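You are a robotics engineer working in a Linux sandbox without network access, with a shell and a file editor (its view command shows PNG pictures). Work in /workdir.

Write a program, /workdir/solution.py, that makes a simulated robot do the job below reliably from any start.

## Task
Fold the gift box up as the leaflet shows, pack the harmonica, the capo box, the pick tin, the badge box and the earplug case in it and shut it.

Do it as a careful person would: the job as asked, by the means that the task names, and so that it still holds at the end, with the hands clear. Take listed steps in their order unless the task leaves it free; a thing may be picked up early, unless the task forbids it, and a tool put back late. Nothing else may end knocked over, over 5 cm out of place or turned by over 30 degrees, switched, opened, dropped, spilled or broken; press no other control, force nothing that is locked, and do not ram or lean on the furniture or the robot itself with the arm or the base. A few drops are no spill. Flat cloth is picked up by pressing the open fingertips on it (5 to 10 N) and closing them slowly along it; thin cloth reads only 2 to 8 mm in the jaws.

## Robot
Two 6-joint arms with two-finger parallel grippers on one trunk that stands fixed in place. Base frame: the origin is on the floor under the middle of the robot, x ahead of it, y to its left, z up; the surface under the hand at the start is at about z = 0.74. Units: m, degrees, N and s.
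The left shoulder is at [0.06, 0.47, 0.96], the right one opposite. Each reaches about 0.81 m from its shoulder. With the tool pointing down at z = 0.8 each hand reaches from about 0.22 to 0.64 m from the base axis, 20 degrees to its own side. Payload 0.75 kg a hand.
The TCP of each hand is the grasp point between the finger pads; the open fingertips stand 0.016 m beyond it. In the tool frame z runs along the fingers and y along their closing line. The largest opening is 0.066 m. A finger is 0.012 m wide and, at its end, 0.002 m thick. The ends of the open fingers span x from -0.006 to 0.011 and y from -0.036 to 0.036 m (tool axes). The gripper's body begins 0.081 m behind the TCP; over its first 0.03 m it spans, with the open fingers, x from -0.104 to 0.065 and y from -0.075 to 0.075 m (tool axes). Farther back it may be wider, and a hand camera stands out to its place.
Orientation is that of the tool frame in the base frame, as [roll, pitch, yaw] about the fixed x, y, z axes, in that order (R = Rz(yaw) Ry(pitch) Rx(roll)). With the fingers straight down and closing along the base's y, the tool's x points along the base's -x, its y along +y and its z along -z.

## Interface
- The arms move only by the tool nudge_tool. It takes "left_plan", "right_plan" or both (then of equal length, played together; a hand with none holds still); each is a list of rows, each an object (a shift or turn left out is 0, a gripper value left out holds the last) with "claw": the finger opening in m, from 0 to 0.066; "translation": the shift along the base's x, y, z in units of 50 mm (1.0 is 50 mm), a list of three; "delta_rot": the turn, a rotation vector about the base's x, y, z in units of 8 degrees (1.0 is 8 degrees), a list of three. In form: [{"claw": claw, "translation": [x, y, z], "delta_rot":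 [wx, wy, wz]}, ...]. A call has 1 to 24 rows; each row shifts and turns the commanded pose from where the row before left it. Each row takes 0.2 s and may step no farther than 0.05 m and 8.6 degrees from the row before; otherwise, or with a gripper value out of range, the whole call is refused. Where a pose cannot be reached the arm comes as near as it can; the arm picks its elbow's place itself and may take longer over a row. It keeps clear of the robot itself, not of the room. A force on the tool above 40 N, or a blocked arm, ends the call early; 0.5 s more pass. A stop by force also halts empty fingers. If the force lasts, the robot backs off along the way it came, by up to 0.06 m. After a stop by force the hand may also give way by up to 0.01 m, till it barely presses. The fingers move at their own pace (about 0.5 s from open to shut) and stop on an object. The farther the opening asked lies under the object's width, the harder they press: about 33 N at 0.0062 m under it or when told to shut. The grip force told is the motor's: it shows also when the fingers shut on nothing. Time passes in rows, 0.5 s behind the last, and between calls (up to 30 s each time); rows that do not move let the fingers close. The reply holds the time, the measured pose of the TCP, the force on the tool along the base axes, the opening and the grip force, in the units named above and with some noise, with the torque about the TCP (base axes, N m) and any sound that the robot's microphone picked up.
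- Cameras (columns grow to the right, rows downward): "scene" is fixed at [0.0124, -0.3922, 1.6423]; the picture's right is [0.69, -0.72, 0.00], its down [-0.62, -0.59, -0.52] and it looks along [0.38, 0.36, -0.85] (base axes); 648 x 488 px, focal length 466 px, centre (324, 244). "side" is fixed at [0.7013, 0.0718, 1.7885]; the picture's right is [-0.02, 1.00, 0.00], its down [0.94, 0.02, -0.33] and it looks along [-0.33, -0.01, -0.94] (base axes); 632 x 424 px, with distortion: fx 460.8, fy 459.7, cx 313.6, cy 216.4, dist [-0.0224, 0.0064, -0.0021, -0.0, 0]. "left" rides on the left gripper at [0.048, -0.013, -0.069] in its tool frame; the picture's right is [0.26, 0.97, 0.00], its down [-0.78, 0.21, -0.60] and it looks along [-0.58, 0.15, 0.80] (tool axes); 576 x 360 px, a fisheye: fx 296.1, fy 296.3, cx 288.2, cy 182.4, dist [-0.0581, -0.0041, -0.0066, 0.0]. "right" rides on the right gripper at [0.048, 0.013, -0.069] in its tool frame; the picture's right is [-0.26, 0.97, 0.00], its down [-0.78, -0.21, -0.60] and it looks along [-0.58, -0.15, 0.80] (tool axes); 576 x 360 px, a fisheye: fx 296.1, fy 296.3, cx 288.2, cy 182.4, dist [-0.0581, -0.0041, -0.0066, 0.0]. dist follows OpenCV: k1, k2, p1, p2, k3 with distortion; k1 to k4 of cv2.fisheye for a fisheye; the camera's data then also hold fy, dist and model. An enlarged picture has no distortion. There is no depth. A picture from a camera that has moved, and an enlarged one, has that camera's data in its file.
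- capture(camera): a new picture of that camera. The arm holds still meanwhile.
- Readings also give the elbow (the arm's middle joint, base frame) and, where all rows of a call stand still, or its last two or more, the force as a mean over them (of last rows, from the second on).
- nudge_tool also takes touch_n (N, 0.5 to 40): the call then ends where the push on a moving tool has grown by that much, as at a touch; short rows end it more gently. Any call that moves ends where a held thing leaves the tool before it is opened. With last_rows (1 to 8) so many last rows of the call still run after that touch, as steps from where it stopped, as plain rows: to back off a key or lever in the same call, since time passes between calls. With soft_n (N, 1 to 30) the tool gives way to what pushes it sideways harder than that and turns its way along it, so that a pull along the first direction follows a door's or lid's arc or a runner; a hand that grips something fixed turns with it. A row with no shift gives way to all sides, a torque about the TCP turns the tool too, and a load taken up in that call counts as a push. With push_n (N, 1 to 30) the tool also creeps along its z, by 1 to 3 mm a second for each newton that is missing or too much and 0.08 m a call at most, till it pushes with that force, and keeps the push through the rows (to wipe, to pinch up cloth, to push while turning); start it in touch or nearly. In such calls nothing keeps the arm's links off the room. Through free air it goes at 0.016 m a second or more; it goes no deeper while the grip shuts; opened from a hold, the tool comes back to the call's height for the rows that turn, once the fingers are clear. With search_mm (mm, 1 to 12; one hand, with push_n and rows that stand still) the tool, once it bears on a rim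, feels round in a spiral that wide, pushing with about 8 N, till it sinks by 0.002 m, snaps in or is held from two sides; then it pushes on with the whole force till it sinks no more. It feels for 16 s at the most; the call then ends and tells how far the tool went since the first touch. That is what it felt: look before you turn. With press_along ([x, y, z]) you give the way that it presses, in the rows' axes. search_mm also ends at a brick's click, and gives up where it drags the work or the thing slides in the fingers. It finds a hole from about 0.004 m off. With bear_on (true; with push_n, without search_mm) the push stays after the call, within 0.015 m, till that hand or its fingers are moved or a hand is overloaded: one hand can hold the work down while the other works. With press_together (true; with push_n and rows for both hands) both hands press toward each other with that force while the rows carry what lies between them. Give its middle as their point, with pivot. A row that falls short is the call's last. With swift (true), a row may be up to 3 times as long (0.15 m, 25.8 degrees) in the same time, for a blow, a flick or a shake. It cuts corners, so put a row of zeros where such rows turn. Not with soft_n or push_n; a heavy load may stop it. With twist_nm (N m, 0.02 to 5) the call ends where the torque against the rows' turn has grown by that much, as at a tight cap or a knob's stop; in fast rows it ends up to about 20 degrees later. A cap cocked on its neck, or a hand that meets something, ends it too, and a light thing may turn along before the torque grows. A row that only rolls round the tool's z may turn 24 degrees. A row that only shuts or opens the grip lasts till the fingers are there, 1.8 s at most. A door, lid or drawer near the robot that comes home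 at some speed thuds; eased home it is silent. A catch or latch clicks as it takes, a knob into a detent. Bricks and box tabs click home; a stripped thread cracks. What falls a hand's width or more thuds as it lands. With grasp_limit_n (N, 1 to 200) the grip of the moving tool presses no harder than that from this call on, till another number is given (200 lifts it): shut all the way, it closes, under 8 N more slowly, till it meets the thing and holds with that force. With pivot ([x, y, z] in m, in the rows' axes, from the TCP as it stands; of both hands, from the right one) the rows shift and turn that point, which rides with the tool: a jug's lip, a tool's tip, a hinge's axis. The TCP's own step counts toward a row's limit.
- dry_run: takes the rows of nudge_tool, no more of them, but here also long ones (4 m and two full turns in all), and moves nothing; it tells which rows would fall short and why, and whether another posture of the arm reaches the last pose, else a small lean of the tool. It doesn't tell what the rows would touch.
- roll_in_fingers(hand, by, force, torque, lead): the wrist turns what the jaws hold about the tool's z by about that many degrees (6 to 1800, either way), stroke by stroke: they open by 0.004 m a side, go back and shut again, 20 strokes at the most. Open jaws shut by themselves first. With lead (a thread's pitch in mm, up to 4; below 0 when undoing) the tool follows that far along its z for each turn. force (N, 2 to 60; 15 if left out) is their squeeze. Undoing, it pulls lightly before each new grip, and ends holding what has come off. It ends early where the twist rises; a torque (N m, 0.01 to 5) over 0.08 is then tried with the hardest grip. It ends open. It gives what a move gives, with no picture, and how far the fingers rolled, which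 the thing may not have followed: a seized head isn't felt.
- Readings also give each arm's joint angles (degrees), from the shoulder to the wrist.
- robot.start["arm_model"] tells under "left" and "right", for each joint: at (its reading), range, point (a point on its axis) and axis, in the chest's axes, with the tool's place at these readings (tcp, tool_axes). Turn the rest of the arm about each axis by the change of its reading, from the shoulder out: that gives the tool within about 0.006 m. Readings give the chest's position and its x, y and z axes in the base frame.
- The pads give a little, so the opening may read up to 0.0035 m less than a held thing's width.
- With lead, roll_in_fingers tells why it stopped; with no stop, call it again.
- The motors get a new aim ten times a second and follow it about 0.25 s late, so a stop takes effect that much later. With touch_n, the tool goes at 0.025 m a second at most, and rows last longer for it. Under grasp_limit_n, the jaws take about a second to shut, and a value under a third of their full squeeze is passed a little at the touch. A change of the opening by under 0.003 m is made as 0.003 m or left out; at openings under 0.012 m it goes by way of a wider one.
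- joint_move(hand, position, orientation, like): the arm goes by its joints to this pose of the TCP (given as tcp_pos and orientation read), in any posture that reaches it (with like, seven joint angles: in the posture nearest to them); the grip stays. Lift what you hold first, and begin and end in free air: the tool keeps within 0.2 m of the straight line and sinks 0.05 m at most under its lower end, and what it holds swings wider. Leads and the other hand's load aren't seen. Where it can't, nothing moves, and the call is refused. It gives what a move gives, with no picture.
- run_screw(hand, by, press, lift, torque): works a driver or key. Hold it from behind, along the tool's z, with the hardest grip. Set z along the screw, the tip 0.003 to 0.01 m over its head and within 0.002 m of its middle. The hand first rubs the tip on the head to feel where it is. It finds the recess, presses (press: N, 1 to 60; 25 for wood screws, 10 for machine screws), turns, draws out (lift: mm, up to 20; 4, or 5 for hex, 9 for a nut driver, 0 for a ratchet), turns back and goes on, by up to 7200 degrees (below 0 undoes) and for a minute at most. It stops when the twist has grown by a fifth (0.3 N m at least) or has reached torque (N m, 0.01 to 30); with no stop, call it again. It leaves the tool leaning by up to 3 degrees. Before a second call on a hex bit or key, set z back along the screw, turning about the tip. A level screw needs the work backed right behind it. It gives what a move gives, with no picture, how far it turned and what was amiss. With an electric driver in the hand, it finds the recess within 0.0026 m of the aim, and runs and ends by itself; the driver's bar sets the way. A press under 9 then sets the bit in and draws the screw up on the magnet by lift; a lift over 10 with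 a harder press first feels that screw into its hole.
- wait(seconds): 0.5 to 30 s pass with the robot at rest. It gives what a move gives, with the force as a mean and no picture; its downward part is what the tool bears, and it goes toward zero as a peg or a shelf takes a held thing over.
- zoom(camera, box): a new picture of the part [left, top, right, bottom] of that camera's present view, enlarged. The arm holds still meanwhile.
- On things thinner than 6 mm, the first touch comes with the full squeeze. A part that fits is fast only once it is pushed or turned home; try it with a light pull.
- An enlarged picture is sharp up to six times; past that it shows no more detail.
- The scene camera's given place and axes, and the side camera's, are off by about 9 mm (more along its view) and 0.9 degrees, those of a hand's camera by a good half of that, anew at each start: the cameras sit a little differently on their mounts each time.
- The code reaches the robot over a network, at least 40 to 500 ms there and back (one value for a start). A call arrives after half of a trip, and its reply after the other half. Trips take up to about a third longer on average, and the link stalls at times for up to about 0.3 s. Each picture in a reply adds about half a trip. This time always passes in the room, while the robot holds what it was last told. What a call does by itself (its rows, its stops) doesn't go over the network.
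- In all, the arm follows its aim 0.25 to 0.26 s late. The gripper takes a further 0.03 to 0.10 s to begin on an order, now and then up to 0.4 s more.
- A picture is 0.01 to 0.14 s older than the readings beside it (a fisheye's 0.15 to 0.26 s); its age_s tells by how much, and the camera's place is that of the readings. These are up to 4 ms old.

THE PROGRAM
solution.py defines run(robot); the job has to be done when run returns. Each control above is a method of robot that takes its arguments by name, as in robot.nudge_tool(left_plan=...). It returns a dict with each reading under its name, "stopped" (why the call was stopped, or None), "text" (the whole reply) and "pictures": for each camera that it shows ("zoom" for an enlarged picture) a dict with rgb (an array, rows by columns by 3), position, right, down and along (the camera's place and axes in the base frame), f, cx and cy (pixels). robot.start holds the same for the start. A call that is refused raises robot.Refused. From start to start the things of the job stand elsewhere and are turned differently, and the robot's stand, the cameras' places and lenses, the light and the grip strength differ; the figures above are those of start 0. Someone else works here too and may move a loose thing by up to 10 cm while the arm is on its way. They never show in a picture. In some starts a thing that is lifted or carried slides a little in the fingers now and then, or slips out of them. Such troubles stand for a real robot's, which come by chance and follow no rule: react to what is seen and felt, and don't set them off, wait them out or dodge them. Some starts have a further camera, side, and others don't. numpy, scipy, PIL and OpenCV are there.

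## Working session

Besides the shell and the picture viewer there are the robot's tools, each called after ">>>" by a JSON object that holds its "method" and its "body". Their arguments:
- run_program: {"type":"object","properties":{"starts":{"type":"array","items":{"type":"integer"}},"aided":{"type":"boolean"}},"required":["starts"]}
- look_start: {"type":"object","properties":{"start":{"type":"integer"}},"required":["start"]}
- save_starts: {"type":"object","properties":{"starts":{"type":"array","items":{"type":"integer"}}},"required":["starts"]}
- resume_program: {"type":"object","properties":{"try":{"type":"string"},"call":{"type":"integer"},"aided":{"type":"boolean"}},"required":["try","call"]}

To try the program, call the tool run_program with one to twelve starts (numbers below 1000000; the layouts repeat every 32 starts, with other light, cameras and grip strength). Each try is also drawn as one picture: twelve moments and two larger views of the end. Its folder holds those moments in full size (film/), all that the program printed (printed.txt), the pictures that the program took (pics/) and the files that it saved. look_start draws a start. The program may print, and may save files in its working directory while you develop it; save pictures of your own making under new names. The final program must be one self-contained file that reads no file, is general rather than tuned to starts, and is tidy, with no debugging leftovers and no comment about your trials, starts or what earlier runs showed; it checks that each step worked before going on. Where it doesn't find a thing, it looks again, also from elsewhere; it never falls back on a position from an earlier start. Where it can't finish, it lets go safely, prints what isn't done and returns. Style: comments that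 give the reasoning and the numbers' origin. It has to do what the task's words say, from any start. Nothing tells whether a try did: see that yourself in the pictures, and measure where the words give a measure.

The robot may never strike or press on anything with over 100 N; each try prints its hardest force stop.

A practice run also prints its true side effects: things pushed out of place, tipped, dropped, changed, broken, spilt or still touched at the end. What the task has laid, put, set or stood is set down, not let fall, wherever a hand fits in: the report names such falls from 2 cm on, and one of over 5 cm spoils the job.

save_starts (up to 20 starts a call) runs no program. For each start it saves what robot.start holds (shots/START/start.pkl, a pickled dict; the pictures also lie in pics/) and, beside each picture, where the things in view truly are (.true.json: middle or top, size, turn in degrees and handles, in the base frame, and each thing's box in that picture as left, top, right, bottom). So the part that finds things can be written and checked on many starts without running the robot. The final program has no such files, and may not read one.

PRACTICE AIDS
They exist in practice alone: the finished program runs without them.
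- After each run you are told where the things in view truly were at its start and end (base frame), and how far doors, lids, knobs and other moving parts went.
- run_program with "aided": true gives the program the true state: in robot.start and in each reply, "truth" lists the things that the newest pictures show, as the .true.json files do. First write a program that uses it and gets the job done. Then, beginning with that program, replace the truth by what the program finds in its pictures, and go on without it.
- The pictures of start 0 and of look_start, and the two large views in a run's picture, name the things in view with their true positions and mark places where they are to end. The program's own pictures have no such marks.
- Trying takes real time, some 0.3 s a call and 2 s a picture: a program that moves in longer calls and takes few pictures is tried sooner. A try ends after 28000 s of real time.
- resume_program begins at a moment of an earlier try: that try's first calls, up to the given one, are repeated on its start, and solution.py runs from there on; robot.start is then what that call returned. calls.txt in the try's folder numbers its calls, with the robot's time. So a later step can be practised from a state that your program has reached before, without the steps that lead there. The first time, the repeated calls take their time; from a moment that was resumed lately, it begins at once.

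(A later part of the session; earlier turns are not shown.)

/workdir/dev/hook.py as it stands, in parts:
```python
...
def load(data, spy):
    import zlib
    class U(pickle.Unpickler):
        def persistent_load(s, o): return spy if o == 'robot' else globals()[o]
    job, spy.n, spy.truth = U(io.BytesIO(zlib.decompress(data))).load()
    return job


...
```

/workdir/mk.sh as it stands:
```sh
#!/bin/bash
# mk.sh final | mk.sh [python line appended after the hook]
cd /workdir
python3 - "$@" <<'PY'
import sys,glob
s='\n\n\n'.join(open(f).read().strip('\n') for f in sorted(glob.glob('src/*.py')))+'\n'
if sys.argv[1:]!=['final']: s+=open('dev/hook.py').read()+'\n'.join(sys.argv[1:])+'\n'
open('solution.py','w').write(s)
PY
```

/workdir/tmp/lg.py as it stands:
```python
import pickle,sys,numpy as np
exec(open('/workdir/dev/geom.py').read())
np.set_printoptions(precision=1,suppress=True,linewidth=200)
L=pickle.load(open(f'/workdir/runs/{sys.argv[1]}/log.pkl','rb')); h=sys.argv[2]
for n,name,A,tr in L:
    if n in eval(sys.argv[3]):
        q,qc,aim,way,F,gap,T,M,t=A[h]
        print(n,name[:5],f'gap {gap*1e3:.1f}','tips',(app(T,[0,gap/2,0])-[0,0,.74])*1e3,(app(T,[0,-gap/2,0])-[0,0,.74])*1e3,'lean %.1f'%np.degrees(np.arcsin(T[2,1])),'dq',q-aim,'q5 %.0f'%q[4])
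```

```bash
cd /workdir; cat src/f_folds.py
```

```text
# ----------------------------------------------------------------------------------------------------------- folding

# The way the front wall rolls over: the angles of its three creases, and how far down the inner wall the finger is.
ROLL = [(35, 11, 55, 33), (50, 12, 57, 33), (64, 13, 60, 33), (74, 15, 65, 33), (80, 20, 72, 33), (83, 26, 82, 34),
        (84, 33, 93, 36), (85, 42, 106, 39), (86, 52, 118, 42), (88, 60, 119, 42)]
KEEPS = 0.6  # the share of any further bend that a crease keeps, once it is bent past 14 degrees


class Folder(Bench):
    """The single folds."""

    def on_panel(self, name, flat, angles):
        """Where a point of the flat blank (mm) lies at these crease angles, and the panel's axes there."""
        frame = Box(angle=angles).frames()[name]
        return apply(frame, np.divide(flat, 1e3)) * 1e3, frame[:3, :3]

    def bent(self, arm, y, name, low, high=180, also=()):
        self.look(arm, y, name, *also)
        return low <= self.box.angle[name] <= high

    def crease(self, arm, name, pin, out, width, top, beside=(), tilt=0, most=45, slightly=False):
        """Raises a panel that lies flat, `out` from the pin. One fingertip pins the card just inside the crease. The
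        other slides in over the table to the panel's edge and lifts it as the hand leans. After each stroke the panel
        stays a little higher, till the finger gets under it and clamps it; a last lean of `most` then sets the crease."""
        pin, out = pin + UP * 2.5, np.array(out)
        level = -1.9  # the lean that has one tip on the card and the other on the table
        stance = np.array([level, OPEN])

        def at(lean, gap, height=0):
            (c, s), (upright, aside) = cos_sin(lean), cos_sin(tilt)
            along = (out * s - UP * c) * upright + (0, aside, 0)
            x = np.cross(out * c + UP * s, along)
            return self.tips(pin + UP * (height + 5 * abs(aside)), along, x * np.sign(x @ top), -out, gap)

        def lean_to(gap, *leans, **more):
            """Turns about the pinning fingertip; each lean comes with its degrees a row."""
            goals = []
            for lean, step in leans:
                count = int(max(abs(stance - (lean, gap)) / (step, 10))) + 1
                goals += [at(*stage) for stage in np.linspace(stance, (lean, gap), count + 1)[1:]]
                stance[:] = lean, gap
            arm.contact = apply(inverse(goals[-1]), self.point(pin))
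            self.line(arm, *goals, step=1, angle=90, **more)

        def land():
            self.go(arm, at(level, OPEN, 28), OPEN)
            self.locate(arm, *beside)
            self.line(arm, at(level, OPEN, 7), step=0.006, free=True)
            arm.contact = apply(inverse(arm.goal()), self.point(pin))
            self.line(arm, at(level, OPEN), step=0.004)
            self.push(arm, 14)
            stance[:] = level, OPEN
            for _ in range(2):
                y = arm.now()[:3, 1]
                wrong = np.degrees(np.arcsin(y[2] * np.sign(y @ self.vector(out)))) - level
                if abs(wrong) > 0.35:
                    lean_to(OPEN, (stance[0] - wrong, 1))

        def strokes():
            for stroke in range(6):
                flat = self.box.angle[name] < 8
                self.claw(arm, width - 13 if flat else 0, limit=8)  # more than 8 N would buckle the panel
                lean_to(arm.gap, (stance[0], 1))
                if arm.gap > 6:
                    lean_to(arm.gap, *([(18, 1.5), (29, 2)] if flat else [(18, 3), (45, 3)]))
                if arm.gap < (width - 10 if flat else 1.2):
                    return  # the finger has slipped over the edge
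                if arm.gap < 20 and not slightly:
                    if arm.gap > 5:
                        lean_to(CARD, (15, 5), force=-5 * UP)
                    self.claw(arm, 0, limit=16)
                    lean_to(CARD, (most, 4), force=-8 * UP)
                    lean_to(CARD, (-10, 6), force=-3 * UP)
                    self.box.angle[name] = 70
                    return
                self.box.angle[name] = 11 if flat else 27 if stroke < 2 else 38
                if arm.gap < 30:
                    lean_to(arm.gap, (10, 5), force=-3 * UP)
                else:
                    self.push(arm, 3, rows=2)
                lean_to(OPEN, (level, 5), claw=OPEN)
                if slightly and not flat:
                    return
                self.push(arm, 14, rows=2)

        def action():
            land()
            strokes()
            self.line(arm, pose(UP * 0.008) @ arm.goal(), step=0.003, force=np.zeros(3),
                      claw=arm.gap + 25 if 1.2 < arm.gap < 38 else None)
            self.rise(arm, 0.07)

        y = np.clip(pin[1] - 70 if arm is self.front else pin[1] + 20, -150, 240)
        self.attempt(f'raise the {name}', arm, action, lambda: self.bent(arm, y, name, 20 if slightly else 45, also=beside), 5)

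    def overbend(self, arm, name, hinge, radius, along, most, y, also=()):
        """Lays a raised panel over inward with one open fingertip and keeps it there, so that it springs back upright."""
        out = np.array([np.sign(hinge[0]), 0, 0])

        def at(angle, off=0):
            c, s = cos_sin(angle)
            place = hinge + out * (radius * c + 1.5 * s + off) + UP * (1.5 + radius * s - 1.5 * c)
            return self.tips(place, along, TO_FRONT, out, OPEN)

        def action():
            self.go(arm, at(90, 32), OPEN)
            self.line(arm, *map(at, range(90, 141, 10)), step=0.008)
            self.line(arm, *map(at, np.r_[147:most - 2:7, most]), step=0.003)
            self.wait(25)
            self.line(arm, *map(at, (150, 130, 110, 90)), at(90, 16), step=0.012)
            self.rise(arm)
            self.box.angle[name] = 90

        def upright():
            nonlocal most
            done = self.bent(arm, y, name, 87, also=also)
            most = min(most + (94 - self.box.angle[name]) / KEEPS, 176)
            return done

        self.attempt(f'set the {name} upright', arm, action, upright)

    def front_ear(self, side):
        """Grips an ear low down and swings it round its crease, far enough for it to stay across the front."""
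        arm, name = self.front, WHICH[side] + 'front ear'

        def at(angle):
            place, axes = self.on_panel(name, (117 * side, -121, 1.5), {WHICH[side] + 'side': 88, name: angle})
            along = self.outward(arm, place, 12)
            return self.tips(place, along - axes[:, 2] * (along @ axes[:, 2]), side * axes[:, 1])

        def action():
            start = np.clip(self.box.angle[name], -15, 70)
            self.go(arm, at(start), OPEN)
            self.claw(arm, 0)
            if arm.gap < 1:
                raise Trouble('the ear is not between the fingers')
            self.line(arm, *map(at, np.arange(145, start, -7)[::-1]), angle=8)
            self.wait(8)
            self.line(arm, *map(at, np.linspace(145, 105, 4)), step=0.02)
            self.line(arm, *map(at, (95, 85, 78)), step=0.02, claw=12)
            self.claw(arm, 30)
            self.rise(arm, 0.06)
            self.box.angle[name] = 84

        self.attempt(f'fold the {name} in', arm, action, lambda: self.bent(arm, -130, name, 68, also=['inner']))

    def roll(self):
        """Rolls the front wall over the ears. The shut fingers scoop it up; then one finger goes on to curl the inner
        wall over while the other backs the front wall, till the two walls are pinched together."""
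        arm = self.front

        def face(front, top, inner, down):
            angles = {'front': front, 'top': top, 'inner': inner}
            if front + top + inner >= 70:
                return self.on_panel('inner', (0, -136.4 - down, 0), angles)[0]
            c, s = cos_sin(70)  # a wall that still lies low rests with its edge on the leaning finger
            return self.on_panel('inner', (0, -188.4, 0), angles)[0] - (52 - down) * np.array([0, -c, s])

        def at(place, lean, gap):
            c, s = cos_sin(lean)
            return self.tips(place, (0, s, -c), AWAY, (0, c, s), gap)

        def follow(stages, gaps=None):
            goals, openings = [], []
            for i, stage in enumerate(stages):
                place = face(*stage)
                lean = np.clip(heading((place[1] + 81, place[2] - 30)), 0, 45)
                backing = -81 - 2 * max(80 - stage[0], 0) - 3 * (lean > 10) if lean > 0 else -79
                openings.append(min((place[1] - backing) / cos_sin(lean)[0], OPEN) if gaps is None else gaps[i])
                goals.append(at(place, lean, openings[-1]))
            self.line(arm, *goals, step=1, angle=90, claw=openings[:1] + openings[:-1])  # the fingers lead the arm

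        def between(*stages):
            return np.concatenate([np.linspace(a, b, 5)[1:] for a, b in zip(stages, stages[1:])])

        now = (*(self.box.angle[name] for name in ('front', 'top', 'inner')), 33)
        if now[0] < 25:
            self.go(arm, at(face(*now) - (0, 16, 0), 45, 0), 0)
            self.line(arm, at(face(*now) - (0, 3, 0), 45, 0), step=0.007, free=True)
            follow(between(now, (12, 7, 46, 33), ROLL[0]), [0] * 8)
            follow([ROLL[0]] * 9, [14, 21, 28, 35, 42, 50, 58, OPEN, OPEN])
            stages = ROLL
        else:  # sprung back from an earlier try
            self.go(arm, at(face(*now) + (0, -4, 8), 45, OPEN), OPEN)
            stages = [now] + [stage for stage in ROLL if sum(stage[:3]) > sum(now[:3])]
        self.box.angle.update(front=52, top=41, inner=71)  # where it springs back to unless the tabs catch
        for stage, following in zip(stages, stages[1:]):
            follow(between(stage, following))
        self.line(arm, self.tips((0, -73, 16), DOWN, AWAY), claw=6)
        self.line(arm, self.tips((0, -73, 7), DOWN, AWAY), step=0.003)
        if not 6 < arm.gap < 14:
            raise Trouble('the two walls are not pinched together')

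    def press_home(self):
        """The rear hand presses on the roll while the front hand squeezes and eases it, which walks the two tabs down
        into their slots; each clicks. A firmer push then seats the roll, so that the flap will have room behind it."""
        front, rear = self.front, self.rear

        def at(offset):
            return self.tips(spot + offset, (0.6, -0.42, -1), TO_FRONT)

        clicks = self.clicks
        self.line(front, self.tips((3, -73, 12), (-0.25, 0, -1), AWAY), angle=4)  # makes room for the other gripper
        self.rise(rear, 0.08)
        spot = np.array([-65, self.local(front.now()[:3, 3])[1] + 3, 59])
        self.move(rear, rear.swing(at((-10, 20, 30))), free=True)
        try:
            self.line(rear, at((0, 0, 8)), step=0.01, free=True)
            self.settle(rear)
            self.line(rear, at((0, 0, 0)), step=0.004)
            rear.contact = np.zeros(3)
            self.push(rear, 28, rows=8)
            for squeeze in range(10):
                self.claw(front, 0)
                self.claw(front, 13)
                if self.clicks >= clicks + 2:
                    self.box.angle.update(front=90, top=90, inner=90)
                    break
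                if squeeze == 3:
                    self.push(rear, 33)
            for newtons in (32, 35):
                self.push(rear, newtons)
                self.wait(4)
        finally:
            self.rise(rear, 0.01)
            self.line(rear, at((-30, 60, 60)))

    def back_ear(self, side):
        """Pushes a back ear round with the shut fingertips."""
        arm, name = self.rear, WHICH[side] + 'back ear'
        hinge = np.array([96.5 * side, 73.3, 38])
        along, top = self.outward(arm, hinge, 27 if side == FAR else 5), (-0.3, 1, 0) if side == FAR else TO_FRONT
        axes = self.box.T[:3, :3].T @ self.tips(hinge, along, top)[:3, :3]
        ends = np.array([finger_point(finger, True, back, 0, edge)  # what of the fingers is below the ear's top
                         for finger, back, edge in product((1, -1), (0, 16), (1, -1))]) @ axes.T

        def at(angle, off=0):
            c, s = cos_sin(angle)
            normal = np.array([side * c, s, 0])
            foremost = ends[(ends @ normal).argmin()] * (1, 1, 0)
            return self.tips(hinge + 36 * np.array([-side * s, c, 0]) + normal * (1.5 + off) - foremost, along, top)

        def action():
            start = self.box.angle[name]
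            self.go(arm, at(start, 12), 0)
            self.line(arm, *map(at, np.arange(148, start, -12)[::-1]), step=0.012)
            self.wait(20)
            self.line(arm, *map(at, np.linspace(148, 90, 5)), at(90, 10), step=0.015)
            self.rise(arm, 0.05)
            self.box.angle[name] = 90

        self.attempt(f'fold the {name} in', arm, action, lambda: self.bent(arm, 130, name, 75))

    def lift_lid(self):
        """Bends the back wall up by the near wing, so that a hand can get under the lid."""
        arm = self.rear

        def at(angle, up=0):
            (place, axes), (c, s) = self.on_panel('lid', (-91.8, 192, 24 + up), {'back': angle}), cos_sin(38)
            return self.tips(place, axes @ (0, -s, -c), axes @ TO_FRONT)

        start = self.box.angle['back']
        self.go(arm, at(start), 30)
        self.claw(arm, 0, limit=20)
        if arm.gap < 1:
            raise Trouble('the wing is not between the fingers')
        self.line(arm, *map(at, np.linspace(start, 54, 12)[1:]))
        self.wait(8)
        self.line(arm, *map(at, np.linspace(54, 30, 6)[1:]))
        self.claw(arm, 30)
        self.line(arm, at(30, 45))
        self.box.angle['back'] = 24

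    def on_lid(self, back, lid, up, off=0):
        """The shut fingertips on the lid's outer face, `up` mm from its crease."""
        lean = np.interp(back + lid, [25, 55, 90, 180], [50, 62, 62, 38])
        (c, s), corner = cos_sin(lean), 5 * abs(cos_sin(back + lid + lean - 90)[0])
        place = self.on_panel('lid', (0, 129.6 + up, -corner - off), {'back': back, 'lid': lid})[0]
        return self.tips(place, (0, -s, -c), (0, -c, s))

    def get_behind_lid(self):
        first = self.on_lid(self.box.angle['back'], self.box.angle['lid'], 125, 28)
        self.go(self.rear, pose(self.vector((0, 0.05, 0))) @ first, 0, height=0.2)
        self.line(self.rear, first, step=0.02, free=True)

    def raise_back(self):
        """Stands the back wall up. The fingers slide down the lid meanwhile, so that its own crease stays open."""
        self.get_behind_lid()
        for stage in ((38, 5, 125, 10), (50, 10, 105), (65, 8, 65), (80, 5, 30), (90, 5, 12, -3)):
            if stage[0] > self.box.angle['back']:
                self.line(self.rear, self.on_lid(*stage), step=0.015)
        self.wait(10)
        self.line(self.rear, *(self.on_lid(*stage) for stage in ((80, 5, 30), (65, 5, 55), (50, 5, 80, 5),
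                                                                 (45, 5, 80, 25), (45, 5, 125, 40))), step=0.02)
        self.line(self.rear, pose(self.vector((0, 0.05, 0))) @ self.rear.goal())
        self.box.angle['back'] = 50

    def close_lid(self):
        """The rear hand swings the lid over. The flap would land on the front wall, so the front hand's fingers stand
        there as a shoehorn. From then on the rear hand goes only straight down, since it would drag the light box."""
        front, rear, bias = self.front, self.rear, 0

        def horn(y, z):
            c, s = cos_sin(25)
            return self.tips((0, y - 2, z), (0, s, -c), AWAY)

        def lower(angle):
            nonlocal bias  # the lid's push and the joints' friction keep the hand a few millimetres high
            (c, s), (run, rise) = cos_sin(50), cos_sin(angle)
            goal = self.tips((0, -32, 57.6 + (108.5 * run + 1.5) / rise), (0, -s, -c), (0, -c, s))
            for _ in range(2):
                self.line(rear, pose(UP * bias) @ goal, step=0.006)
                high = rear.now()[2, 3] - goal[2, 3]
                if high < 0.002:
                    return
                if bias - high < -0.015:
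                    raise Trouble('the lid does not go down')
                bias -= high

        self.hold(front, (0, -73, 54), (0, 1, -1), 12)
        self.get_behind_lid()
        back, lid = self.box.angle['back'] - 5, self.box.angle['lid'] + 5
        self.box.angle.update(back=85, lid=55)  # about where the lid comes to rest if it is let go early
        self.line(rear, *(self.on_lid(angle, lid, 85) for angle in np.r_[back:90:8, 90]))
        self.line(rear, *(self.on_lid(90, angle, 85) for angle in np.r_[min(lid + 5, 50):53:6, 57]))
        self.line(rear, self.on_lid(90, 55, 128), step=0.01)
        lower(58)
        self.rise(front, 0.002)
        self.line(front, self.tips((0, -120, 70), (0, 1, -1), AWAY))
        lower(66)
        self.move(front, front.swing(horn(-115, 82)), free=True)
        for y, z in ((-85, 72), (-70, 63), (-61, 61)):
            self.line(front, horn(y, z), step=0.005)
        for angle, y in ((71, -62), (76, -64), (79, -66)):
            lower(angle)
            self.line(front, horn(y, 61))
        self.line(front, horn(-130, 85), step=0.012)
        lower(85)
        self.wait(10)
        self.box.angle.update(back=90, lid=90, flap=90)
        self.rise(rear, 0.06)
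        self.park(rear)

    def press_seam(self):
        """One fingertip on the lid and one on the front wall press the lid flush and no farther."""
        arm = self.front
        self.go(arm, self.tips((0, -61, 72), DOWN, AWAY), 24)
        self.line(arm, self.tips((0, -61, 56), DOWN, AWAY), step=0.003)
        arm.contact = np.zeros(3)
        self.push(arm, 10)
        self.wait(25)
        self.rise(arm)
```

```bash
cd /workdir; cat src/g_carry.py src/h_job.py
```

```text
# -------------------------------------------------------------------------------------------------- moving the things

GRIP_HEIGHT = 0.007  # the fingers touch with their ends, so this holds a thing about at its middle
GRIP = 12  # N: ample for 100 g, and light enough for a carton
PLATFORM = (0.17, 0.835)  # x and z of the upper front edge of the platform that the arms stand on
FOUND = 0.52  # a true match scores over 0.55 and a false one under 0.47


class Carrier(Folder):
    """Finding the things, and carrying them."""

    def __init__(self, robot):
        super().__init__(robot)
        self.things, self.fallen = {}, set()
        self.taken = np.zeros(CELLS.shape[:2], bool)  # where the box and the hands need the table

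    def nearest_arm(self, xy):
        return self.arms['left' if xy[1] > 0.02 * self.box.T[1, 1] else 'right']

    def view_of(self, arm, xy, distance):
        """A picture of a spot on the table from this far behind the fingertips."""
        target = np.r_[xy, TABLE + 0.01]
        leans = (pose(target, pointing(heading(target - SHOULDER[arm.hand]), lean)) for lean in range(0, 41, 5))
        poses = (self.lifted([T @ pose((0.2 * distance + 0.02, 0, -distance))])[0] for T in leans)
        self.park(self.other(arm))
        self.go(arm, next((T for T in poses if arm.stretch(T) < EASY_STRETCH), self.parked(arm)), OPEN)
        picture = self.view(arm)
        self.note_table(picture)
        return picture

    def spot(self, picture, name, xy, radius, enough=FOUND):
        """Looks for a thing around a spot and notes where it is."""
        thing, quality = find_thing(picture, name, np.linalg.norm(CELLS - xy, axis=2) < radius,
                                    tumbled=name in self.fallen)
        if quality > enough:
            self.things[name] = thing
        return quality > enough

    def survey(self, *names):
        """Looks over the table, part by part, till all these things are found."""
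        missing = set(names)
        for x, y in ((0.45, 0.38), (0.36, 0.42), (0.56, 0.36), (0.48, 0.5), (0.4, 0.1)):
            for side in (-1, 1):
                if missing:
                    xy = np.array([x, y * side])
                    picture = self.view_of(self.nearest_arm(xy), xy, 0.22)
                    missing -= {name for name in missing if self.spot(picture, name, xy, 0.3)}
        if missing:
            raise Trouble(f'cannot find the {" or the ".join(sorted(missing))}')

    def seek(self, name):
        """Finds a thing from close by. It may have been moved or have slipped, so the search widens."""
        for _ in range(4):
            xy = self.things[name].xy
            arm = self.nearest_arm(xy)
            if self.spot(self.view_of(arm, xy, 0.08), name, xy, 0.09):
                if np.linalg.norm(self.things[name].xy - xy) < 0.03:
                    return
            elif not self.spot(self.view_of(arm, xy, 0.2), name, xy, 0.25):
                self.survey(name)
        raise Trouble(f'cannot make out the {name}')

    def strain(self, arm, T, gap, name):
        """What speaks against a pose of the hand: a long reach, a wrist near its limit and a touch on anything."""
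        q = arm.joints(T)
        if q is None or arm.stretch(T) > EASY_STRETCH + 0.012:
            return np.inf
        points = apply(T, gripper(gap))
        room = min(self.box.clearance(points), apply(T, BODY)[:, 2].min() - TABLE - 0.03,
                   (points[:, ::2] - PLATFORM).max(1).min() - 0.015,
                   *(thing.clearance(points) for thing in self.things.values() if thing.name != name))
        return (1e3 * max(arm.stretch(T) - EASY_STRETCH + 0.02, 0) + 5e3 * max(0.003 - room, 0)
                + 0.03 * abs(q[5]) + 0.5 * max(abs(q[5]) - 140, 0) + 0.5 * max(20 - abs(q[4]), 0))

    def plan(self, arm, thing, places):
        """The least strained way to grip a thing across its width and set it on one of the places (pose, cost). The
        hand may lean along the thing, the same at both ends, and come a little askew, as the jaws square it up."""
        spins = range(0, 360, 15) if thing.round else (0, 180)
        skews = (0,) if thing.round else (0, -12, 12)
        best = (np.inf, None, None, None)
        for lean in range(-30, 41, 10):
            def hand(T, spin):
                return T @ pose(UP * GRIP_HEIGHT, pointing(spin, lean))

            picks = [(self.strain(arm, T, min(thing.size[1] + 22, OPEN), thing.name) + abs(skew), T)
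                     for spin, skew in product(spins, skews) for T in [hand(thing.T, spin + skew)]]
            puts = [(self.strain(arm, T, thing.size[1] + 8, thing.name) + cost, T, place)
                    for (place, cost), spin in product(places, spins) for T in [hand(place, spin)]]
            if puts:
                pick, put = (min(options, key=lambda option: option[0]) for options in (picks, puts))
                best = min(best, (pick[0] + put[0] + 0.2 * abs(lean), pick[1], *put[1:]), key=lambda option: option[0])
        return best

    def carry(self, arm, thing, pick, put, place, into_box):
        """Picks a thing up, carries it low and sets it down."""
        width = thing.size[1]
        self.park(self.other(arm))
        self.go(arm, pose(UP * 0.025) @ pick, min(width + 22, OPEN), height=0.05)
        self.settle(arm)
        self.line(arm, pick, step=0.008, free=True)
        self.settle(arm)
        self.claw(arm, 0, limit=GRIP)
        if not width - 5 < arm.gap < width + 3:
            raise Trouble(f'the {thing.name} is not between the fingers')
        try:
            self.go(arm, self.lifted([put], 0.045)[0], height=0.045)
            before = self.box.T
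            if into_box and self.locate(arm):
                put, place = (self.box.T @ inverse(before) @ T for T in (put, place))
            self.line(arm, pose(UP * 0.012) @ put, step=0.012, free=True)
            self.settle(arm)
            self.line(arm, put, step=0.004)
            if arm.gap < width - 5:
                raise Trouble(f'the {thing.name} has slipped out')
        except Trouble:
            self.wait(1)
            if arm.gap < width - 5:
                self.fallen.add(thing.name)
                self.things[thing.name] = thing.moved(*arm.now()[:2, 3], thing.yaw)
            else:
                self.go(arm, pick, height=0.045)  # back to where it came from, rather than letting it fall
            raise
        self.claw(arm, width + 8)
        self.things[thing.name] = thing.moved(*place[:2, 3], heading(place[:, 0]))
        self.line(arm, self.lifted([put], 0.05)[0], step=0.012)

    def pull(self, arm, thing):
        """Draws a thing that is too far to grip 8 cm nearer, with the shut fingertips pressed on its top."""
        azimuth = heading(thing.xy - SHOULDER[arm.hand][:2])
        away = np.r_[cos_sin(azimuth), 0]
        touch = pose(apply(thing.T, UP * (thing.size[2] + 3) / 1e3), pointing(azimuth, 42))
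        self.go(arm, pose(UP * 0.015) @ touch, 0)
        self.settle(arm)
        self.line(arm, touch, step=0.005)
        arm.contact = np.zeros(3)
        self.push(arm, 5)
        self.line(arm, pose(-0.08 * away) @ touch, step=0.008)
        self.rise(arm)
        self.things[thing.name] = thing.moved(*thing.xy - 0.075 * away[:2], thing.yaw)

    def free_spots(self, thing):
        """The nearest spots of bare table where a thing, lying along x, is out of the way and easy to grip."""
        others = painted([other.outline() for other in self.things.values() if other.name != thing.name], 4)
        bare = (cv2.blur(self.wood, (7, 7)) > 0) | painted([thing.outline()], 14)
        fits = np.ones(CELLS.shape[:2], bool)
        for free, room in ((bare, (30, 30)), (~others, (24, 56)), (~self.taken, (12, 12))):
            kernel = np.ones(((thing.size[:2] + room) / GRID / 1e3).astype('i'), np.uint8)
            fits &= cv2.erode(free.astype(np.uint8), kernel) > 0
        spots = CELLS[::10, ::10][fits[::10, ::10]]
        spots = spots[(spots[:, 0] > 0.3) & (np.linalg.norm(abs(spots) - SHOULDER['left'][:2], axis=1) < 0.54)]
        distances = np.linalg.norm(spots - thing.xy, axis=1)
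        return [(pose(UP * 0.001) @ on_table(*spots[i], 0), 100 * distances[i]) for i in distances.argsort()[:6]]

    def bring(self, name, there, places_in_box=None):
        """Moves a thing till it is seen to be there: into the box if one grip serves both ends, else to a free spot."""
        for _ in range(7):
            self.seek(name)
            thing = self.things[name]
            if there(thing):
                return
            arm = self.nearest_arm(thing.xy)
            direct = self.plan(arm, thing, places_in_box(thing) if places_in_box else [])
            plan = direct if direct[0] < 90 else self.plan(arm, thing, self.free_spots(thing))
            try:
                if plan[0] < 150:
                    self.carry(arm, thing, *plan[1:], into_box=plan is direct)
                else:
                    self.pull(arm, thing)
            except Trouble as trouble:
                print(f'move the {name}: {trouble}')
                self.back_off(arm)
        raise Trouble(f'could not move the {name}')
# ------------------------------------------------------------------------------------------------------------ the job

# Where each thing lies in the box, with its length along x (mm), and how far the hand leans toward the lid to keep the
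# wedge of its fingers off the nearest wall. This leaves a finger's room between them, and room for wings and flap.
PLACES = {'harmonica': (-32, -42, 15), 'capo box': (42, 41, -13), 'pick tin': (55, -16, 0),
          'badge box': (-45, 42, -13), 'earplug case': (-25, -1, 0)}
# The table that the hands sweep around the box while they fold it (mm).
ELBOW_ROOM = symmetric([(55, -345), (55, -200), (200, -150), (200, 265), (110, 345), (45, 380)])


class Job(Carrier):
    """The steps of the job."""

    def station(self, x=0.38, y=-0.06):
        """The box square to the robot. At the default place both arms reach all that they have to fold."""
        side = np.sign(self.box.T[1, 1])
        return pose(UP * (self.box.T[2, 3] - TABLE)) @ Box.lying(x, y * side, 90 - 90 * side).T

    def find_all(self):
        self.find_box()
        self.calibrate_arms()
        self.survey(*THINGS)
        # To raise a near panel, a finger has to stand on the table 0.156 m this side of the box's middle. The blank
        # may hide the table's edge in places, so the nearer readings count. The platform needs 0.415 m in any case.
        bare = cv2.blur(self.wood, (5, 15))[:, abs(CELLS[0, :, 1]) < 0.35] > 0.5
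        edge = np.percentile(CELLS[bare.argmax(0)[bare.any(0)], 0, 0], 25)
        self.outer = self.station(np.clip(edge + 0.172, 0.415, 0.455))

    def make_room(self):
        sweep = [Box(blend(self.box.T, self.outer, share)) for share in np.linspace(0, 1, 12)]
        self.taken = painted([outline for box in sweep for outline in box.outlines()], 15) | painted(
            [apply(T, np.c_[ELBOW_ROOM, np.zeros(len(ELBOW_ROOM))] / 1e3) for T in (self.outer, self.station())])

        def clear(thing):
            return not (painted([thing.outline()]) & self.taken).any()

        for name in THINGS:
            if not clear(self.things[name]):
                self.bring(name, clear)
        self.park(self.rear)
        self.look(self.front, -130)

    def raise_sides(self):
        front, rear = self.front, self.rear
        self.slide(self.outer, front)
        self.crease(front, 'near side', (-90, -40, 0), (-1, 0, 0), 53, TO_LID, tilt=8)
        self.slide(self.station(), front, 'near side')
        self.crease(front, 'far side', (90, -40, 0), AWAY, 53, TO_LID, ['near side'], tilt=8)
        # The inner wall's edge is lifted a little now, while a finger can still pin the card: the roll starts under it.
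        self.crease(front, 'inner', (0, -131.4, 0), TO_FRONT, 52, AWAY, ['near side', 'far side'], slightly=True)
        self.slide(self.station(), front, 'near side', 'far side')
        self.hold(rear, (0, 100, 0), (0, -0.6, -1), 20)
        for side in (NEAR, FAR):
            ears = [WHICH[side] + 'front ear', WHICH[side] + 'back ear']
            self.box.angle.update(dict.fromkeys(ears, -30))  # they meet the card as the side goes over, and bend back
            self.overbend(front, WHICH[side] + 'side', (96.5 * side, -15, 0), 48, (0, 0.15, -1), 168, -130, ears)

    def fold_front_ears(self):
        self.front_ear(NEAR)
        self.front_ear(FAR)

    def roll_front_wall(self):
        def action():
            self.hold(self.rear, (0, 50, 0), (0, -0.6, -1), 20)
            self.look(self.front, -170, 'inner', *(['front', 'top'] if self.box.angle['front'] else []), height=110)
            try:
                self.roll()
                self.press_home()
            finally:
                if self.box.angle['front'] < 90:
                    self.claw(self.front, OPEN)  # or the springing wall would cling to the fingers and lift the box
                    self.rise(self.front, 0.08)

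        self.attempt('lock the front wall', self.front, action, lambda: self.box.angle['front'] == 90)
        for side in (NEAR, FAR):
            self.box.angle.update({WHICH[side] + 'side': 90, WHICH[side] + 'front ear': 90})

    def fold_back_ears(self):
        front = self.front
        self.line(front, self.tips((3, -71, 12), DOWN, AWAY), angle=4)  # it holds the box by the roll
        self.claw(front, 0)
        front.contact = np.zeros(3)
        self.push(front, 10)
        self.look(self.rear, 130, 'near back ear', 'far back ear')
        self.back_ear(NEAR)
        self.back_ear(FAR)
        self.push(front, 0)
        self.claw(front, 30)
        self.rise(front, 0.07)
        self.park(front)

    def fold_wings_and_flap(self):
        """These need the table under the lid, so they are creased before the back wall goes up."""
        rear = self.rear
        self.slide(self.outer, rear)
        self.crease(rear, 'near wing', (-85.3, 217, 0), (-1, 0, 0), 45, TO_FRONT)
        self.slide(self.station(), rear, 'near wing')
        self.crease(rear, 'far wing', (85.3, 217, 0), AWAY, 45, TO_FRONT, ['near wing'])
        self.crease(rear, 'flap', (0, 266.2, 0), TO_LID, 45, AWAY, ['near wing', 'far wing'], most=25)
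        self.slide(self.station(), rear, 'near wing', 'far wing')
        self.hold(self.front, (0, 45, 0), (0, 0.2, -1), 20)
        for side in (NEAR, FAR):
            self.overbend(rear, WHICH[side] + 'wing', (91.8 * side, 215, 0), 38, (0, -0.1, -1), 157, 240)

    def raise_back_wall(self):
        def action():
            self.hold(self.front, (0, -20, 0), (0.15, 0, -1), 18)
            if self.box.angle['back'] < 18:
                self.lift_lid()
            self.raise_back()
            self.rise(self.front, 0.07)

        def raised():
            self.park(self.rear)
            return self.bent(self.front, -100, 'back', 35, also=['lid'])

        self.slide(self.station(y=0), self.rear)  # where both hands reach into it
        self.attempt('raise the back wall', self.rear, action, raised)

    def pack(self, name):
        x, y, lean = PLACES[name]

        def places(thing):
            flat = pose(self.point((x, y, CARD + 1)), turn(UP * heading(self.vector(AWAY))))
            axis = np.cross(UP, self.vector(TO_LID))
            return [(pose(UP * thing.size[1] / 2e3 * abs(cos_sin(angle)[1])) @ about(flat[:3, 3], axis * angle) @ flat,
                     0.3 * abs(angle - lean)) for angle in (lean - 6, lean, lean + 6)]

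        def inside(thing):
            corners = self.local(thing.outline())
            return abs(corners[:, 0]).max() < 89 and -61 < corners[:, 1].min() and corners[:, 1].max() < 70

        self.bring(name, inside, places)

    def shut(self):
        def action():
            if self.box.angle['lid'] < 80:
                self.close_lid()
                self.look(self.front, -130, 'lid')
            if self.box.angle['lid'] > 80:
                self.press_seam()

        def flush():  # from the near side, the lid's far edge stands out against the table
            self.park(self.rear)
            place = np.array([-130, -50, 130])
            self.go(self.front, self.tips(place, DOWN, AWAY), OPEN)
            return self.locate(self.front, 'back', 'lid') and self.box.angle['back'] + self.box.angle['lid'] > 177

        self.park(self.rear)
        self.look(self.front, -100, 'back', 'lid')
        self.attempt('shut the lid', self.rear, action, flush)
        self.park(self.front)

    def steps(self):
        return [('find the box and the things', self.find_all), ('make room', self.make_room),
                ('raise the sides', self.raise_sides), ('fold the front ears in', self.fold_front_ears),
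                ('roll the front wall over', self.roll_front_wall), ('fold the back ears in', self.fold_back_ears),
                ('fold the wings and the flap', self.fold_wings_and_flap), ('raise the back wall', self.raise_back_wall),
                *((f'pack the {name}', lambda name=name: self.pack(name)) for name in THINGS), ('shut the box', self.shut)]


def run(robot):
    job = Job(robot)
    steps = job.steps()
    for i, (what, step) in enumerate(steps):
        try:
            step()
        except Trouble as trouble:
            print(f'Stopped: {trouble}. Not done: {"; ".join(what for what, _ in steps[i:])}.')
            for arm in job.arms.values():
                job.back_off(arm)
            return
    print('The box is folded, packed and shut.')
```

```bash
cd /workdir; cat dev/mock2.py; cat lg.py; cat mockall.sh; ls runs | tail -5; ls dev
```

```text
"""Kinematic stand-in: python3 dev/mock2.py START... (runs solution.py with vision patched out)"""
import sys,pickle,json,glob,os,numpy as np
exec(open('/workdir/dev/geom.py').read()+open('/workdir/dev/kin.py').read()+open('/workdir/dev/shape.py').read())
SAG=np.array([0,0.17,0.08,0.9,0.5,0]); PLAY=np.array([0.21,1.1,0.54,0.12,0.37,0.26])
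EDGE=[254,270,218,256,182,162,262,228,262,208,260,198,208,264,266,224,282,258,210,204,218,262,202,215,252,280,274,156,278,202,252,274]
FAST=os.environ.get('FAST')
def frames():
    f=sys._getframe(1)
    while f: yield f; f=f.f_back
def local(fn,var):
    return next((f.f_locals.get(var) for f in frames() if f.f_code.co_name==fn),None)
class Mock:
    class Refused(Exception): pass
    def __init__(s,n):
        s.start=pickle.load(open(f'/workdir/shots/{n}/start.pkl','rb')); s.T=T={}
        for f in glob.glob(f'/workdir/shots/{n}/pics/*.true.json'):
            for t in json.load(open(f))['things']: T[t['name']]=t
        s.q={};s.cmd={};s.s={};s.gap={};s.t=0;s.n=0;s.pics=0;s.low=[];s.worst={}
        for h in ('left','right'):
            q=np.delete(s.start[h+'_joint angles'],2); s.q[h]=q; s.s[h]=q-SAG*gravity(h,q); s.cmd[h]=fk(h,s.s[h]); s.gap[h]=0.066
    def adopt(s,job):
        for h,a in job.arms.items(): s.gap[h]=a.gap/1e3; s.cmd[h]=a.command; s.q[h]=a.q; s.s[h]=a.q-SAG*gravity(h,a.q)
    def reply(s,text=''):
        s.n+=1; r={'stopped':None,'text':text,'pictures':{},'time':s.t}
        for h,q in s.q.items():
            T=fk(h,q); r.update({h+'_tcp_pos':T[:3,3].tolist(),h+'_orientation':Rot.from_matrix(T[:3,:3]).as_euler('xyz',degrees=True).tolist(),h+'_joint angles':np.insert(q,2,0).tolist(),h+'_finger_gap':s.gap[h],h+'_contact_force':[0,0,0]})
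        return r
    def grip(s,w,names):
        if 'claw' in names and 'strokes' in names and w<0.045:
            return 0.003 if local('claw','limit')==16 else (58,50,45,3)[local('strokes','stroke')]/1e3
        if 'claw' in names and w==0:
            if 'carry' in names and 'go' not in names: return local('carry','width')/1e3-0.001
            if 'go' not in names: return 0.003
        if 'roll' in names and w==0.006: return 0.009
        return w
    def nudge_tool(s,left_plan=None,right_plan=None,**kw):
        names=[f.f_code.co_name for f in frames()]; job=s.job
        where='/'.join([n for n in names if n not in ('call','play','move','line','attempt','action','nudge_tool','<lambda>','frames','run','<module>','<listcomp>','main')][::-1][:3])
        for i in range(len(left_plan or right_plan)):
          for h,P in (('left',left_plan),('right',right_plan)):
            for row in (P or [])[i:i+1]:
                t=np.array(row.get('translation',[0,0,0]))*0.05; w=np.array(row.get('delta_rot',[0,0,0]))*8
                assert np.linalg.norm(t)<=0.05 and np.linalg.norm(w)<=8.6 and len(P)<=24
                C=s.cmd[h]=pose(s.cmd[h][:3,3]+t,rv(w)@s.cmd[h][:3,:3]); qc=ik(h,C,s.q[h])
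                assert qc is not None, 'mock: out of reach '+where
                s.s[h]=np.clip(s.s[h],qc-PLAY,qc+PLAY); s.q[h]=s.s[h]+SAG*gravity(h,s.q[h])
                if 'claw' in row: s.gap[h]=s.grip(row['claw'],names)
                P=np.concatenate([v[0] for k,v in arm_parts(h,s.q[h],s.gap[h]).items()]); P=P[P[:,2]<0.768]
                if len(P) and not {'bring','drag'}&set(names): s.low.append(job.local(P)[::3,:2])
          found={}
          if not FAST: found={k:v*1e3 for k,v in {**clearances(s.q,s.gap),**s.boxgaps()}.items() if v<0.008}
          for h,q in s.q.items():
              if abs(q[4])<12: found[h+' q5']=abs(q[4])
              r=np.linalg.norm(fk(h,q,True)[2][4]-SH[h])
              if r>0.565: found[h+' r']=-r*1e3
          for k,v in found.items(): d=s.worst.setdefault(where,{}); d[k]=min(d.get(k,99),round(v))
        s.t+=0.5+0.2*len(left_plan or right_plan); return s.reply('heard: click, click' if 'press_home' in names and 'claw' in names and not job.clicks else '')
    def boxgaps(s):
        G=s.G; out={}
        if not s.job.box: return out
        parts={h:arm_parts(h,s.q[h],s.gap[h]) for h in s.q}
        for n,F in s.job.box.frames().items():
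            P=G['PRISMS'][n][0]
            if abs(F[2,2])>0.999 and F[2,3]<0.745: continue
            for h in s.q:
                for a,(A,r) in parts[h].items():
                    if a not in ('finger','upper'): out[f'{h[0]}{a}-{n}']=(app(inv(F),A)@P[:,:3].T-P[:,3]).max(1).min()-r
        return out
    def wait(s,seconds): s.t+=seconds; return s.reply()
    def capture(s,camera): s.n+=1; s.pics+=1; return {'text':'','stopped':None,'pictures':{camera:s.start['pictures'][camera]}}
def main(n):
    m=Mock(n); G={}; exec(compile(open('/workdir/solution.py').read(),'solution.py','exec'),G); m.G=G; Job=G['Job']; t=m.T['gift box']
    def calib(self):
        self.box=G['Box'].lying(*t['centre'][:2],t['yaw']); self.park(*self.arms.values()); self.wood[:]=(G['CELLS'][...,0]>EDGE[n]/1e3)&(abs(G['CELLS'][...,1])<0.59)&(G['CELLS'][...,0]<0.72)
    def spot(self,picture,name,xy,radius,**k):
        if name not in self.things:
            i=m.T.get(name,{'centre':[0.5,0.45],'yaw':0})
            if np.linalg.norm(xy-i['centre'][:2])>radius: return False
            self.things[name]=G['Thing'](name,*i['centre'][:2],i['yaw'])
        return True
    def locate(self,arm,*names): self.wait(0.5); m.pics+=1; return True
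    def view(self,arm):
        self.wait(0.5); m.pics+=1; return PIC
    PIC=G['Picture'](m.start['pictures']['left']); PIC.colour['wood'][:]=False
    Job.note_table=lambda *a:0; Job.calibrate_arms=calib; Job.spot=spot; Job.locate=locate; Job.view=view; G['QUIET']=True
    plan0,pull0=Job.plan,Job.pull
    def plan(self,arm,thing,places):
        r=plan0(self,arm,thing,places)
        if places: print(f'{thing.name[:4]}{">box" if len(places)==3 else ""}:{r[0]:.0f}',end=' ')
        return r
    Job.plan=plan; Job.pull=lambda *a:(print('PULL',end=' '),pull0(*a))
    os.chdir('/workdir/tmp'); print(n,end=' '); G['run'](m); print('   calls',m.n,'pics',m.pics,'time',round(m.t))
    for k,v in m.worst.items():
        if not FAST or min(v.values())<-580: print('    ',k,v)
    if m.low: np.save('low.npy',np.concatenate(m.low))
if __name__=='__main__':
    for n in sys.argv[1:]: main(int(n))
"""lg.py RUN [a b] : with no range, the fits and odd replies; with a range, every call"""
import sys,glob,pickle,numpy as np
np.set_printoptions(precision=0,suppress=True,linewidth=200)
d=glob.glob(f'/workdir/runs/{int(sys.argv[1]):03d}_*')[0]; L=pickle.load(open(d+'/log.pkl','rb')); print(d,L[0]['n'],L[-1]['n'])
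args=[a for a in sys.argv[2:] if a.isdigit()]; fits='f' in sys.argv[2:] or not args
a,b=map(int,args) if args else (0,9999); said={}; hands=[]; last=None; pos={}
I=lambda v:' '.join(f'{x:.0f}' for x in v)
for r in L:
    hands=r.get('hands') or hands; T={t['name']:t for t in r['truth'] or []}; st=[s.split(':')[0] for s in r['stack']]
    if not a<=r['n']<=b: continue
    st=[s for s in st if s not in('line','action','view','capture','look','bent','locate','<genexpr>','<setcomp>')]
    if fits:
        if 'fit' in r or r['text']: print(r['n'],'/'.join(st[:2][::-1]),r.get('fit','').replace('. ',' ').replace('  ',' '),*r['text'])
        continue
    ch={k:v for k,v in r.get('angles',{}).items() if abs(v-said.get(k,0))>1.9}; said.update(ch); mv=''
    for k,t in T.items():
        if 'centre' in t and 'now' not in t and 'yaw' in t:
            p=np.r_[np.array(t['centre'])*1e3,t['yaw'],t.get('tilt',0)]
            if k not in pos or abs(p-pos[k]).max()>2.5:
                if k in pos or k=='gift box': mv+=f' <{k[:4]} {I(p)}>'
                pos[k]=p
    print(r['n'],'/'.join(st[:2][::-1]),*[f"{h[0]}[{I(r['arms'][h]['at'])}] e[{I(r['arms'][h]['err'])}] g{r['arms'][h]['gap']:.0f}" for h in hands if 'arms' in r and r['name']=='nudge_tool'],' '.join(f'{k}:{v:.0f}' for k,v in ch.items())+mv,r.get('fit',''),*r['text'])
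#!/bin/bash
cd /workdir; (FAST=1 python3 dev/mock2.py $(seq 0 15) > tmp/m1.txt 2>&1 &  FAST=1 python3 dev/mock2.py $(seq 16 31) > tmp/m2.txt 2>&1; wait)
python3 - <<'PY'
import re
s=open('/workdir/tmp/m1.txt').read()+open('/workdir/tmp/m2.txt').read()
s=re.sub(r"\d+ !! \['heard: click, click'\]\n","",s); s=re.sub(r"DONE \d+\n +calls (\d+).*",r"ok \1",s); s=re.sub(r"\w+>box:[12]?\d ","",s)
for l in s.split('\n'):
    if 'not done yet' not in l: print(l[:170])
PY
055_start23
056_start23
057_start23
058_start23
059_start23
base.py
calib.py
e1.py
e10.py
e11.py
e12.py
e13.py
e14.py
e15.py
e16.py
e17.py
e18.py
e19.py
e2.py
e20.py
e21.py
e22.py
e23.py
e24.py
e25.py
e3.py
e4.py
e5.py
e6.py
e7.py
e8.py
e9.py
fold.py
geom.py
hook.py
kin.py
mock.py
mock2.py
motion.py
shape.py
vision.py
```

```bash
cd /workdir; ./mk.sh; time python3 dev/mock2.py 23 2>&1 | cut -c1-330; cat dev/shape.py
```

```text
23 harm:8 badg:8 238 !! ['heard: click, click']
harm>box:16 capo>box:22 pick>box:17 badg>box:14 earp>box:3 DONE 599
   calls 599 pics 53 time 1162
     raise_sides/crease/strokes {'rbar-table': 0, 'rfish-far side': 5, 'rfish-far front ear': 2}
     raise_sides/slide/drag {'rfish-near side': 2}
     raise_sides/crease/land {'right r': -567}
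     raise_sides/crease/rise {'right r': -568}
     raise_sides/crease/bent {'right r': -568}
     fold_front_ears/front_ear/go {'rbar-platform': 1}
     fold_front_ears/front_ear/claw {'rbar-platform': 1}
     fold_front_ears/front_ear {'rbar-platform': 7}
     roll_front_wall/press_home/push {'lbar-platform': -10, 'lfish-near side': 3}
     roll_front_wall/press_home/claw {'lbar-platform': -8}
     roll_front_wall/press_home/rise {'lbar-platform': -9, 'lfish-near side': 7}
     fold_wings_and_flap/slide/drag {'Ld405-Rmotor': 4, 'Ld405-Rwrist': -4, 'Ld405-Rforearm': 1, 'rfish-near side': -1}
     fold_wings_and_flap/crease/strokes {'lbar-table': 3}
     raise_back_wall/lift_lid/go {'lfish-flap': 3}
     raise_back_wall/lift_lid/claw {'lfish-flap': 3}
     raise_back_wall/lift_lid {'Ld405-Rwrist': 4, 'Ld405-Rforearm': 8}
     raise_back_wall/raise_back {'lfish-flap': -1, 'lmotor-flap': 0, 'lfish-lid': 0, 'lwrist-flap': -2, 'lbar-flap': 4}
     raise_back_wall/rise {'rfish-inner': 7}
     pack/bring/seek {'rd405-leaflet': -2, 'right r': -565}
     pack/bring/carry {'rd405-leaflet': -27, 'rfinger-leaflet': -2, 'rbar-leaflet': -12, 'rd405-near side': 4}
     shut/close_lid/lower {'lfish-lid': 2}
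from scipy.spatial import cKDTree
def _box(x0,x1,y0,y1,z0,z1,d=8):
    G=np.stack(np.meshgrid(*[np.linspace(a,b,int((b-a)/d)+2) for a,b in ((x0,x1),(y0,y1),(z0,z1))]),-1).reshape(-1,3)
    return G[(G==[x0,y0,z0]).any(1)|(G==[x1,y1,z1]).any(1)]/1e3
BODY={'bar':_box(-22,22,-75,75,-111,-81),'d405':_box(-104,-20,-22,22,-135,-88),'fish':_box(20,65,-30,30,-100,-62),'motor':_box(-35,35,-35,35,-170,-111)}
def finger_pts(gap):
    P=[]
    for s in (1,-1):
        for d in np.arange(0,97,4.):
            e=min(d,55)
            for x in np.linspace(-5-0.376*e,5+0.18*min(d,70),5):
                for y in (0.106*e,1.9+0.47*e): P.append([x+3.4,s*(gap*500+y),16-d])
    return np.array(P)/1e3
def arm_parts(h,q,gap):
    T,ax,pt=fk(h,q,True); parts={k:(app(T,v),0) for k,v in BODY.items()}; parts['finger']=(app(T,finger_pts(gap)),0)
    parts['wrist']=(np.linspace(pt[4],app(T,[0,0,-0.17]),4),0.035); parts['forearm']=(np.linspace(pt[2],pt[4],30),0.03); parts['upper']=(np.linspace(pt[1],pt[2],30),0.04)
    return parts
def clearances(q,gap):
    P={h:arm_parts(h,q[h],gap[h]) for h in q}; out={}
    for a,(A,ra) in P['left'].items():
        t=cKDTree(A)
        for b,(B,rb) in P['right'].items():
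            if np.linalg.norm(A.mean(0)-B.mean(0))<0.33: out[f'L{a}-R{b}']=t.query(B,distance_upper_bound=0.12)[0].min()-ra-rb
    for h in P:
        for a,(A,r) in P[h].items():
            if a!='upper': out[f'{h[0]}{a}-platform']=np.hypot(np.maximum(A[:,0]-0.17,0),np.maximum(A[:,2]-0.835,0)).min()-r-0.02
            if a!='finger': out[f'{h[0]}{a}-table']=A[:,2].min()-r-0.743
            out[f'{h[0]}{a}-leaflet']=(0.60-A[:,0]+np.maximum(A[:,2]-0.74,0)*0.2+10*(abs(A[:,1])>0.3)+10*(A[:,2]>0.98)).min()-r
    return out
real	0m41.440s
user	0m41.033s
sys	0m0.392s
```

```bash
cd /workdir; python3 - <<'PY'
import json,glob,numpy as np
for n in range(32):
    T={}
    for f in glob.glob(f'shots/{n}/pics/*.true.json'):
        for t in json.load(open(f))['things']: T[t['name']]=t
    L=[k for k in T if 'leaf' in k or 'stand' in k]
    its=[(k[:4],np.round(T[k]['centre'][:2],2).tolist()) for k in ('harmonica','capo box','pick tin','badge box','earplug case') if k in T and T[k]['centre'][0]>0.5]
    print(n,[(np.round(T[k].get('centre',T[k].get('top')),2).tolist(),T[k].get('yaw')) for k in L],its)
print({k:v for k,v in T.items() if 'now' not in v and 'gift' not in k}.keys()); print([T[k] for k in L])
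PY
```

```text
0 [] [('capo', [0.68, -0.29]), ('earp', [0.53, 0.38])]
1 [] [('harm', [0.62, -0.46])]
2 [] [('harm', [0.63, -0.29]), ('earp', [0.53, 0.42])]
3 [] [('pick', [0.61, -0.35]), ('badg', [0.61, 0.23]), ('earp', [0.51, 0.37])]
4 [] [('harm', [0.54, -0.41]), ('badg', [0.56, 0.28])]
5 [] []
6 [] [('harm', [0.63, -0.41])]
7 [] [('pick', [0.63, -0.38]), ('earp', [0.51, 0.3])]
8 [] [('harm', [0.66, -0.4]), ('capo', [0.55, -0.41]), ('earp', [0.57, 0.32])]
9 [] [('harm', [0.54, -0.31]), ('pick', [0.5, -0.45]), ('badg', [0.53, 0.27])]
10 [] [('harm', [0.61, -0.33]), ('earp', [0.61, 0.32])]
11 [] [('capo', [0.54, -0.3])]
12 [] [('pick', [0.63, -0.32]), ('badg', [0.51, 0.21])]
13 [] [('capo', [0.51, -0.41]), ('badg', [0.61, 0.32]), ('earp', [0.51, 0.34])]
14 [] [('harm', [0.6, -0.29]), ('badg', [0.51, 0.41]), ('earp', [0.59, 0.33])]
15 [] [('pick', [0.63, -0.28])]
16 [] [('harm', [0.67, -0.36]), ('capo', [0.52, -0.4])]
17 [] [('harm', [0.53, -0.44]), ('capo', [0.56, -0.32]), ('earp', [0.53, 0.36])]
18 [] [('harm', [0.59, -0.32]), ('earp', [0.52, 0.29])]
19 [] [('capo', [0.54, -0.38]), ('earp', [0.55, 0.4])]
20 [] [('harm', [0.54, -0.38]), ('capo', [0.5, -0.54])]
21 [] [('harm', [0.62, -0.33])]
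22 [] [('harm', [0.61, -0.36]), ('earp', [0.57, 0.21])]
23 [] [('capo', [0.6, -0.35])]
24 [] [('harm', [0.59, -0.31]), ('capo', [0.7, -0.43]), ('earp', [0.61, 0.32])]
25 [] [('harm', [0.55, -0.43]), ('capo', [0.62, -0.3]), ('badg', [0.52, 0.36])]
26 [] [('harm', [0.6, -0.43]), ('capo', [0.71, -0.32]), ('pick', [0.58, -0.31]), ('badg', [0.51, 0.32])]
27 [] [('harm', [0.56, -0.31]), ('pick', [0.53, -0.44])]
28 [] [('harm', [0.53, -0.47]), ('capo', [0.64, -0.34]), ('badg', [0.51, 0.27]), ('earp', [0.61, 0.33])]
29 [] []
30 [] [('harm', [0.64, -0.35]), ('pick', [0.51, -0.28]), ('earp', [0.62, 0.3])]
31 [] [('harm', [0.67, -0.31]), ('capo', [0.57, -0.34]), ('earp', [0.67, 0.32])]
dict_keys(['harmonica', 'capo box', 'pick tin', 'badge box', 'earplug case'])
[]
```

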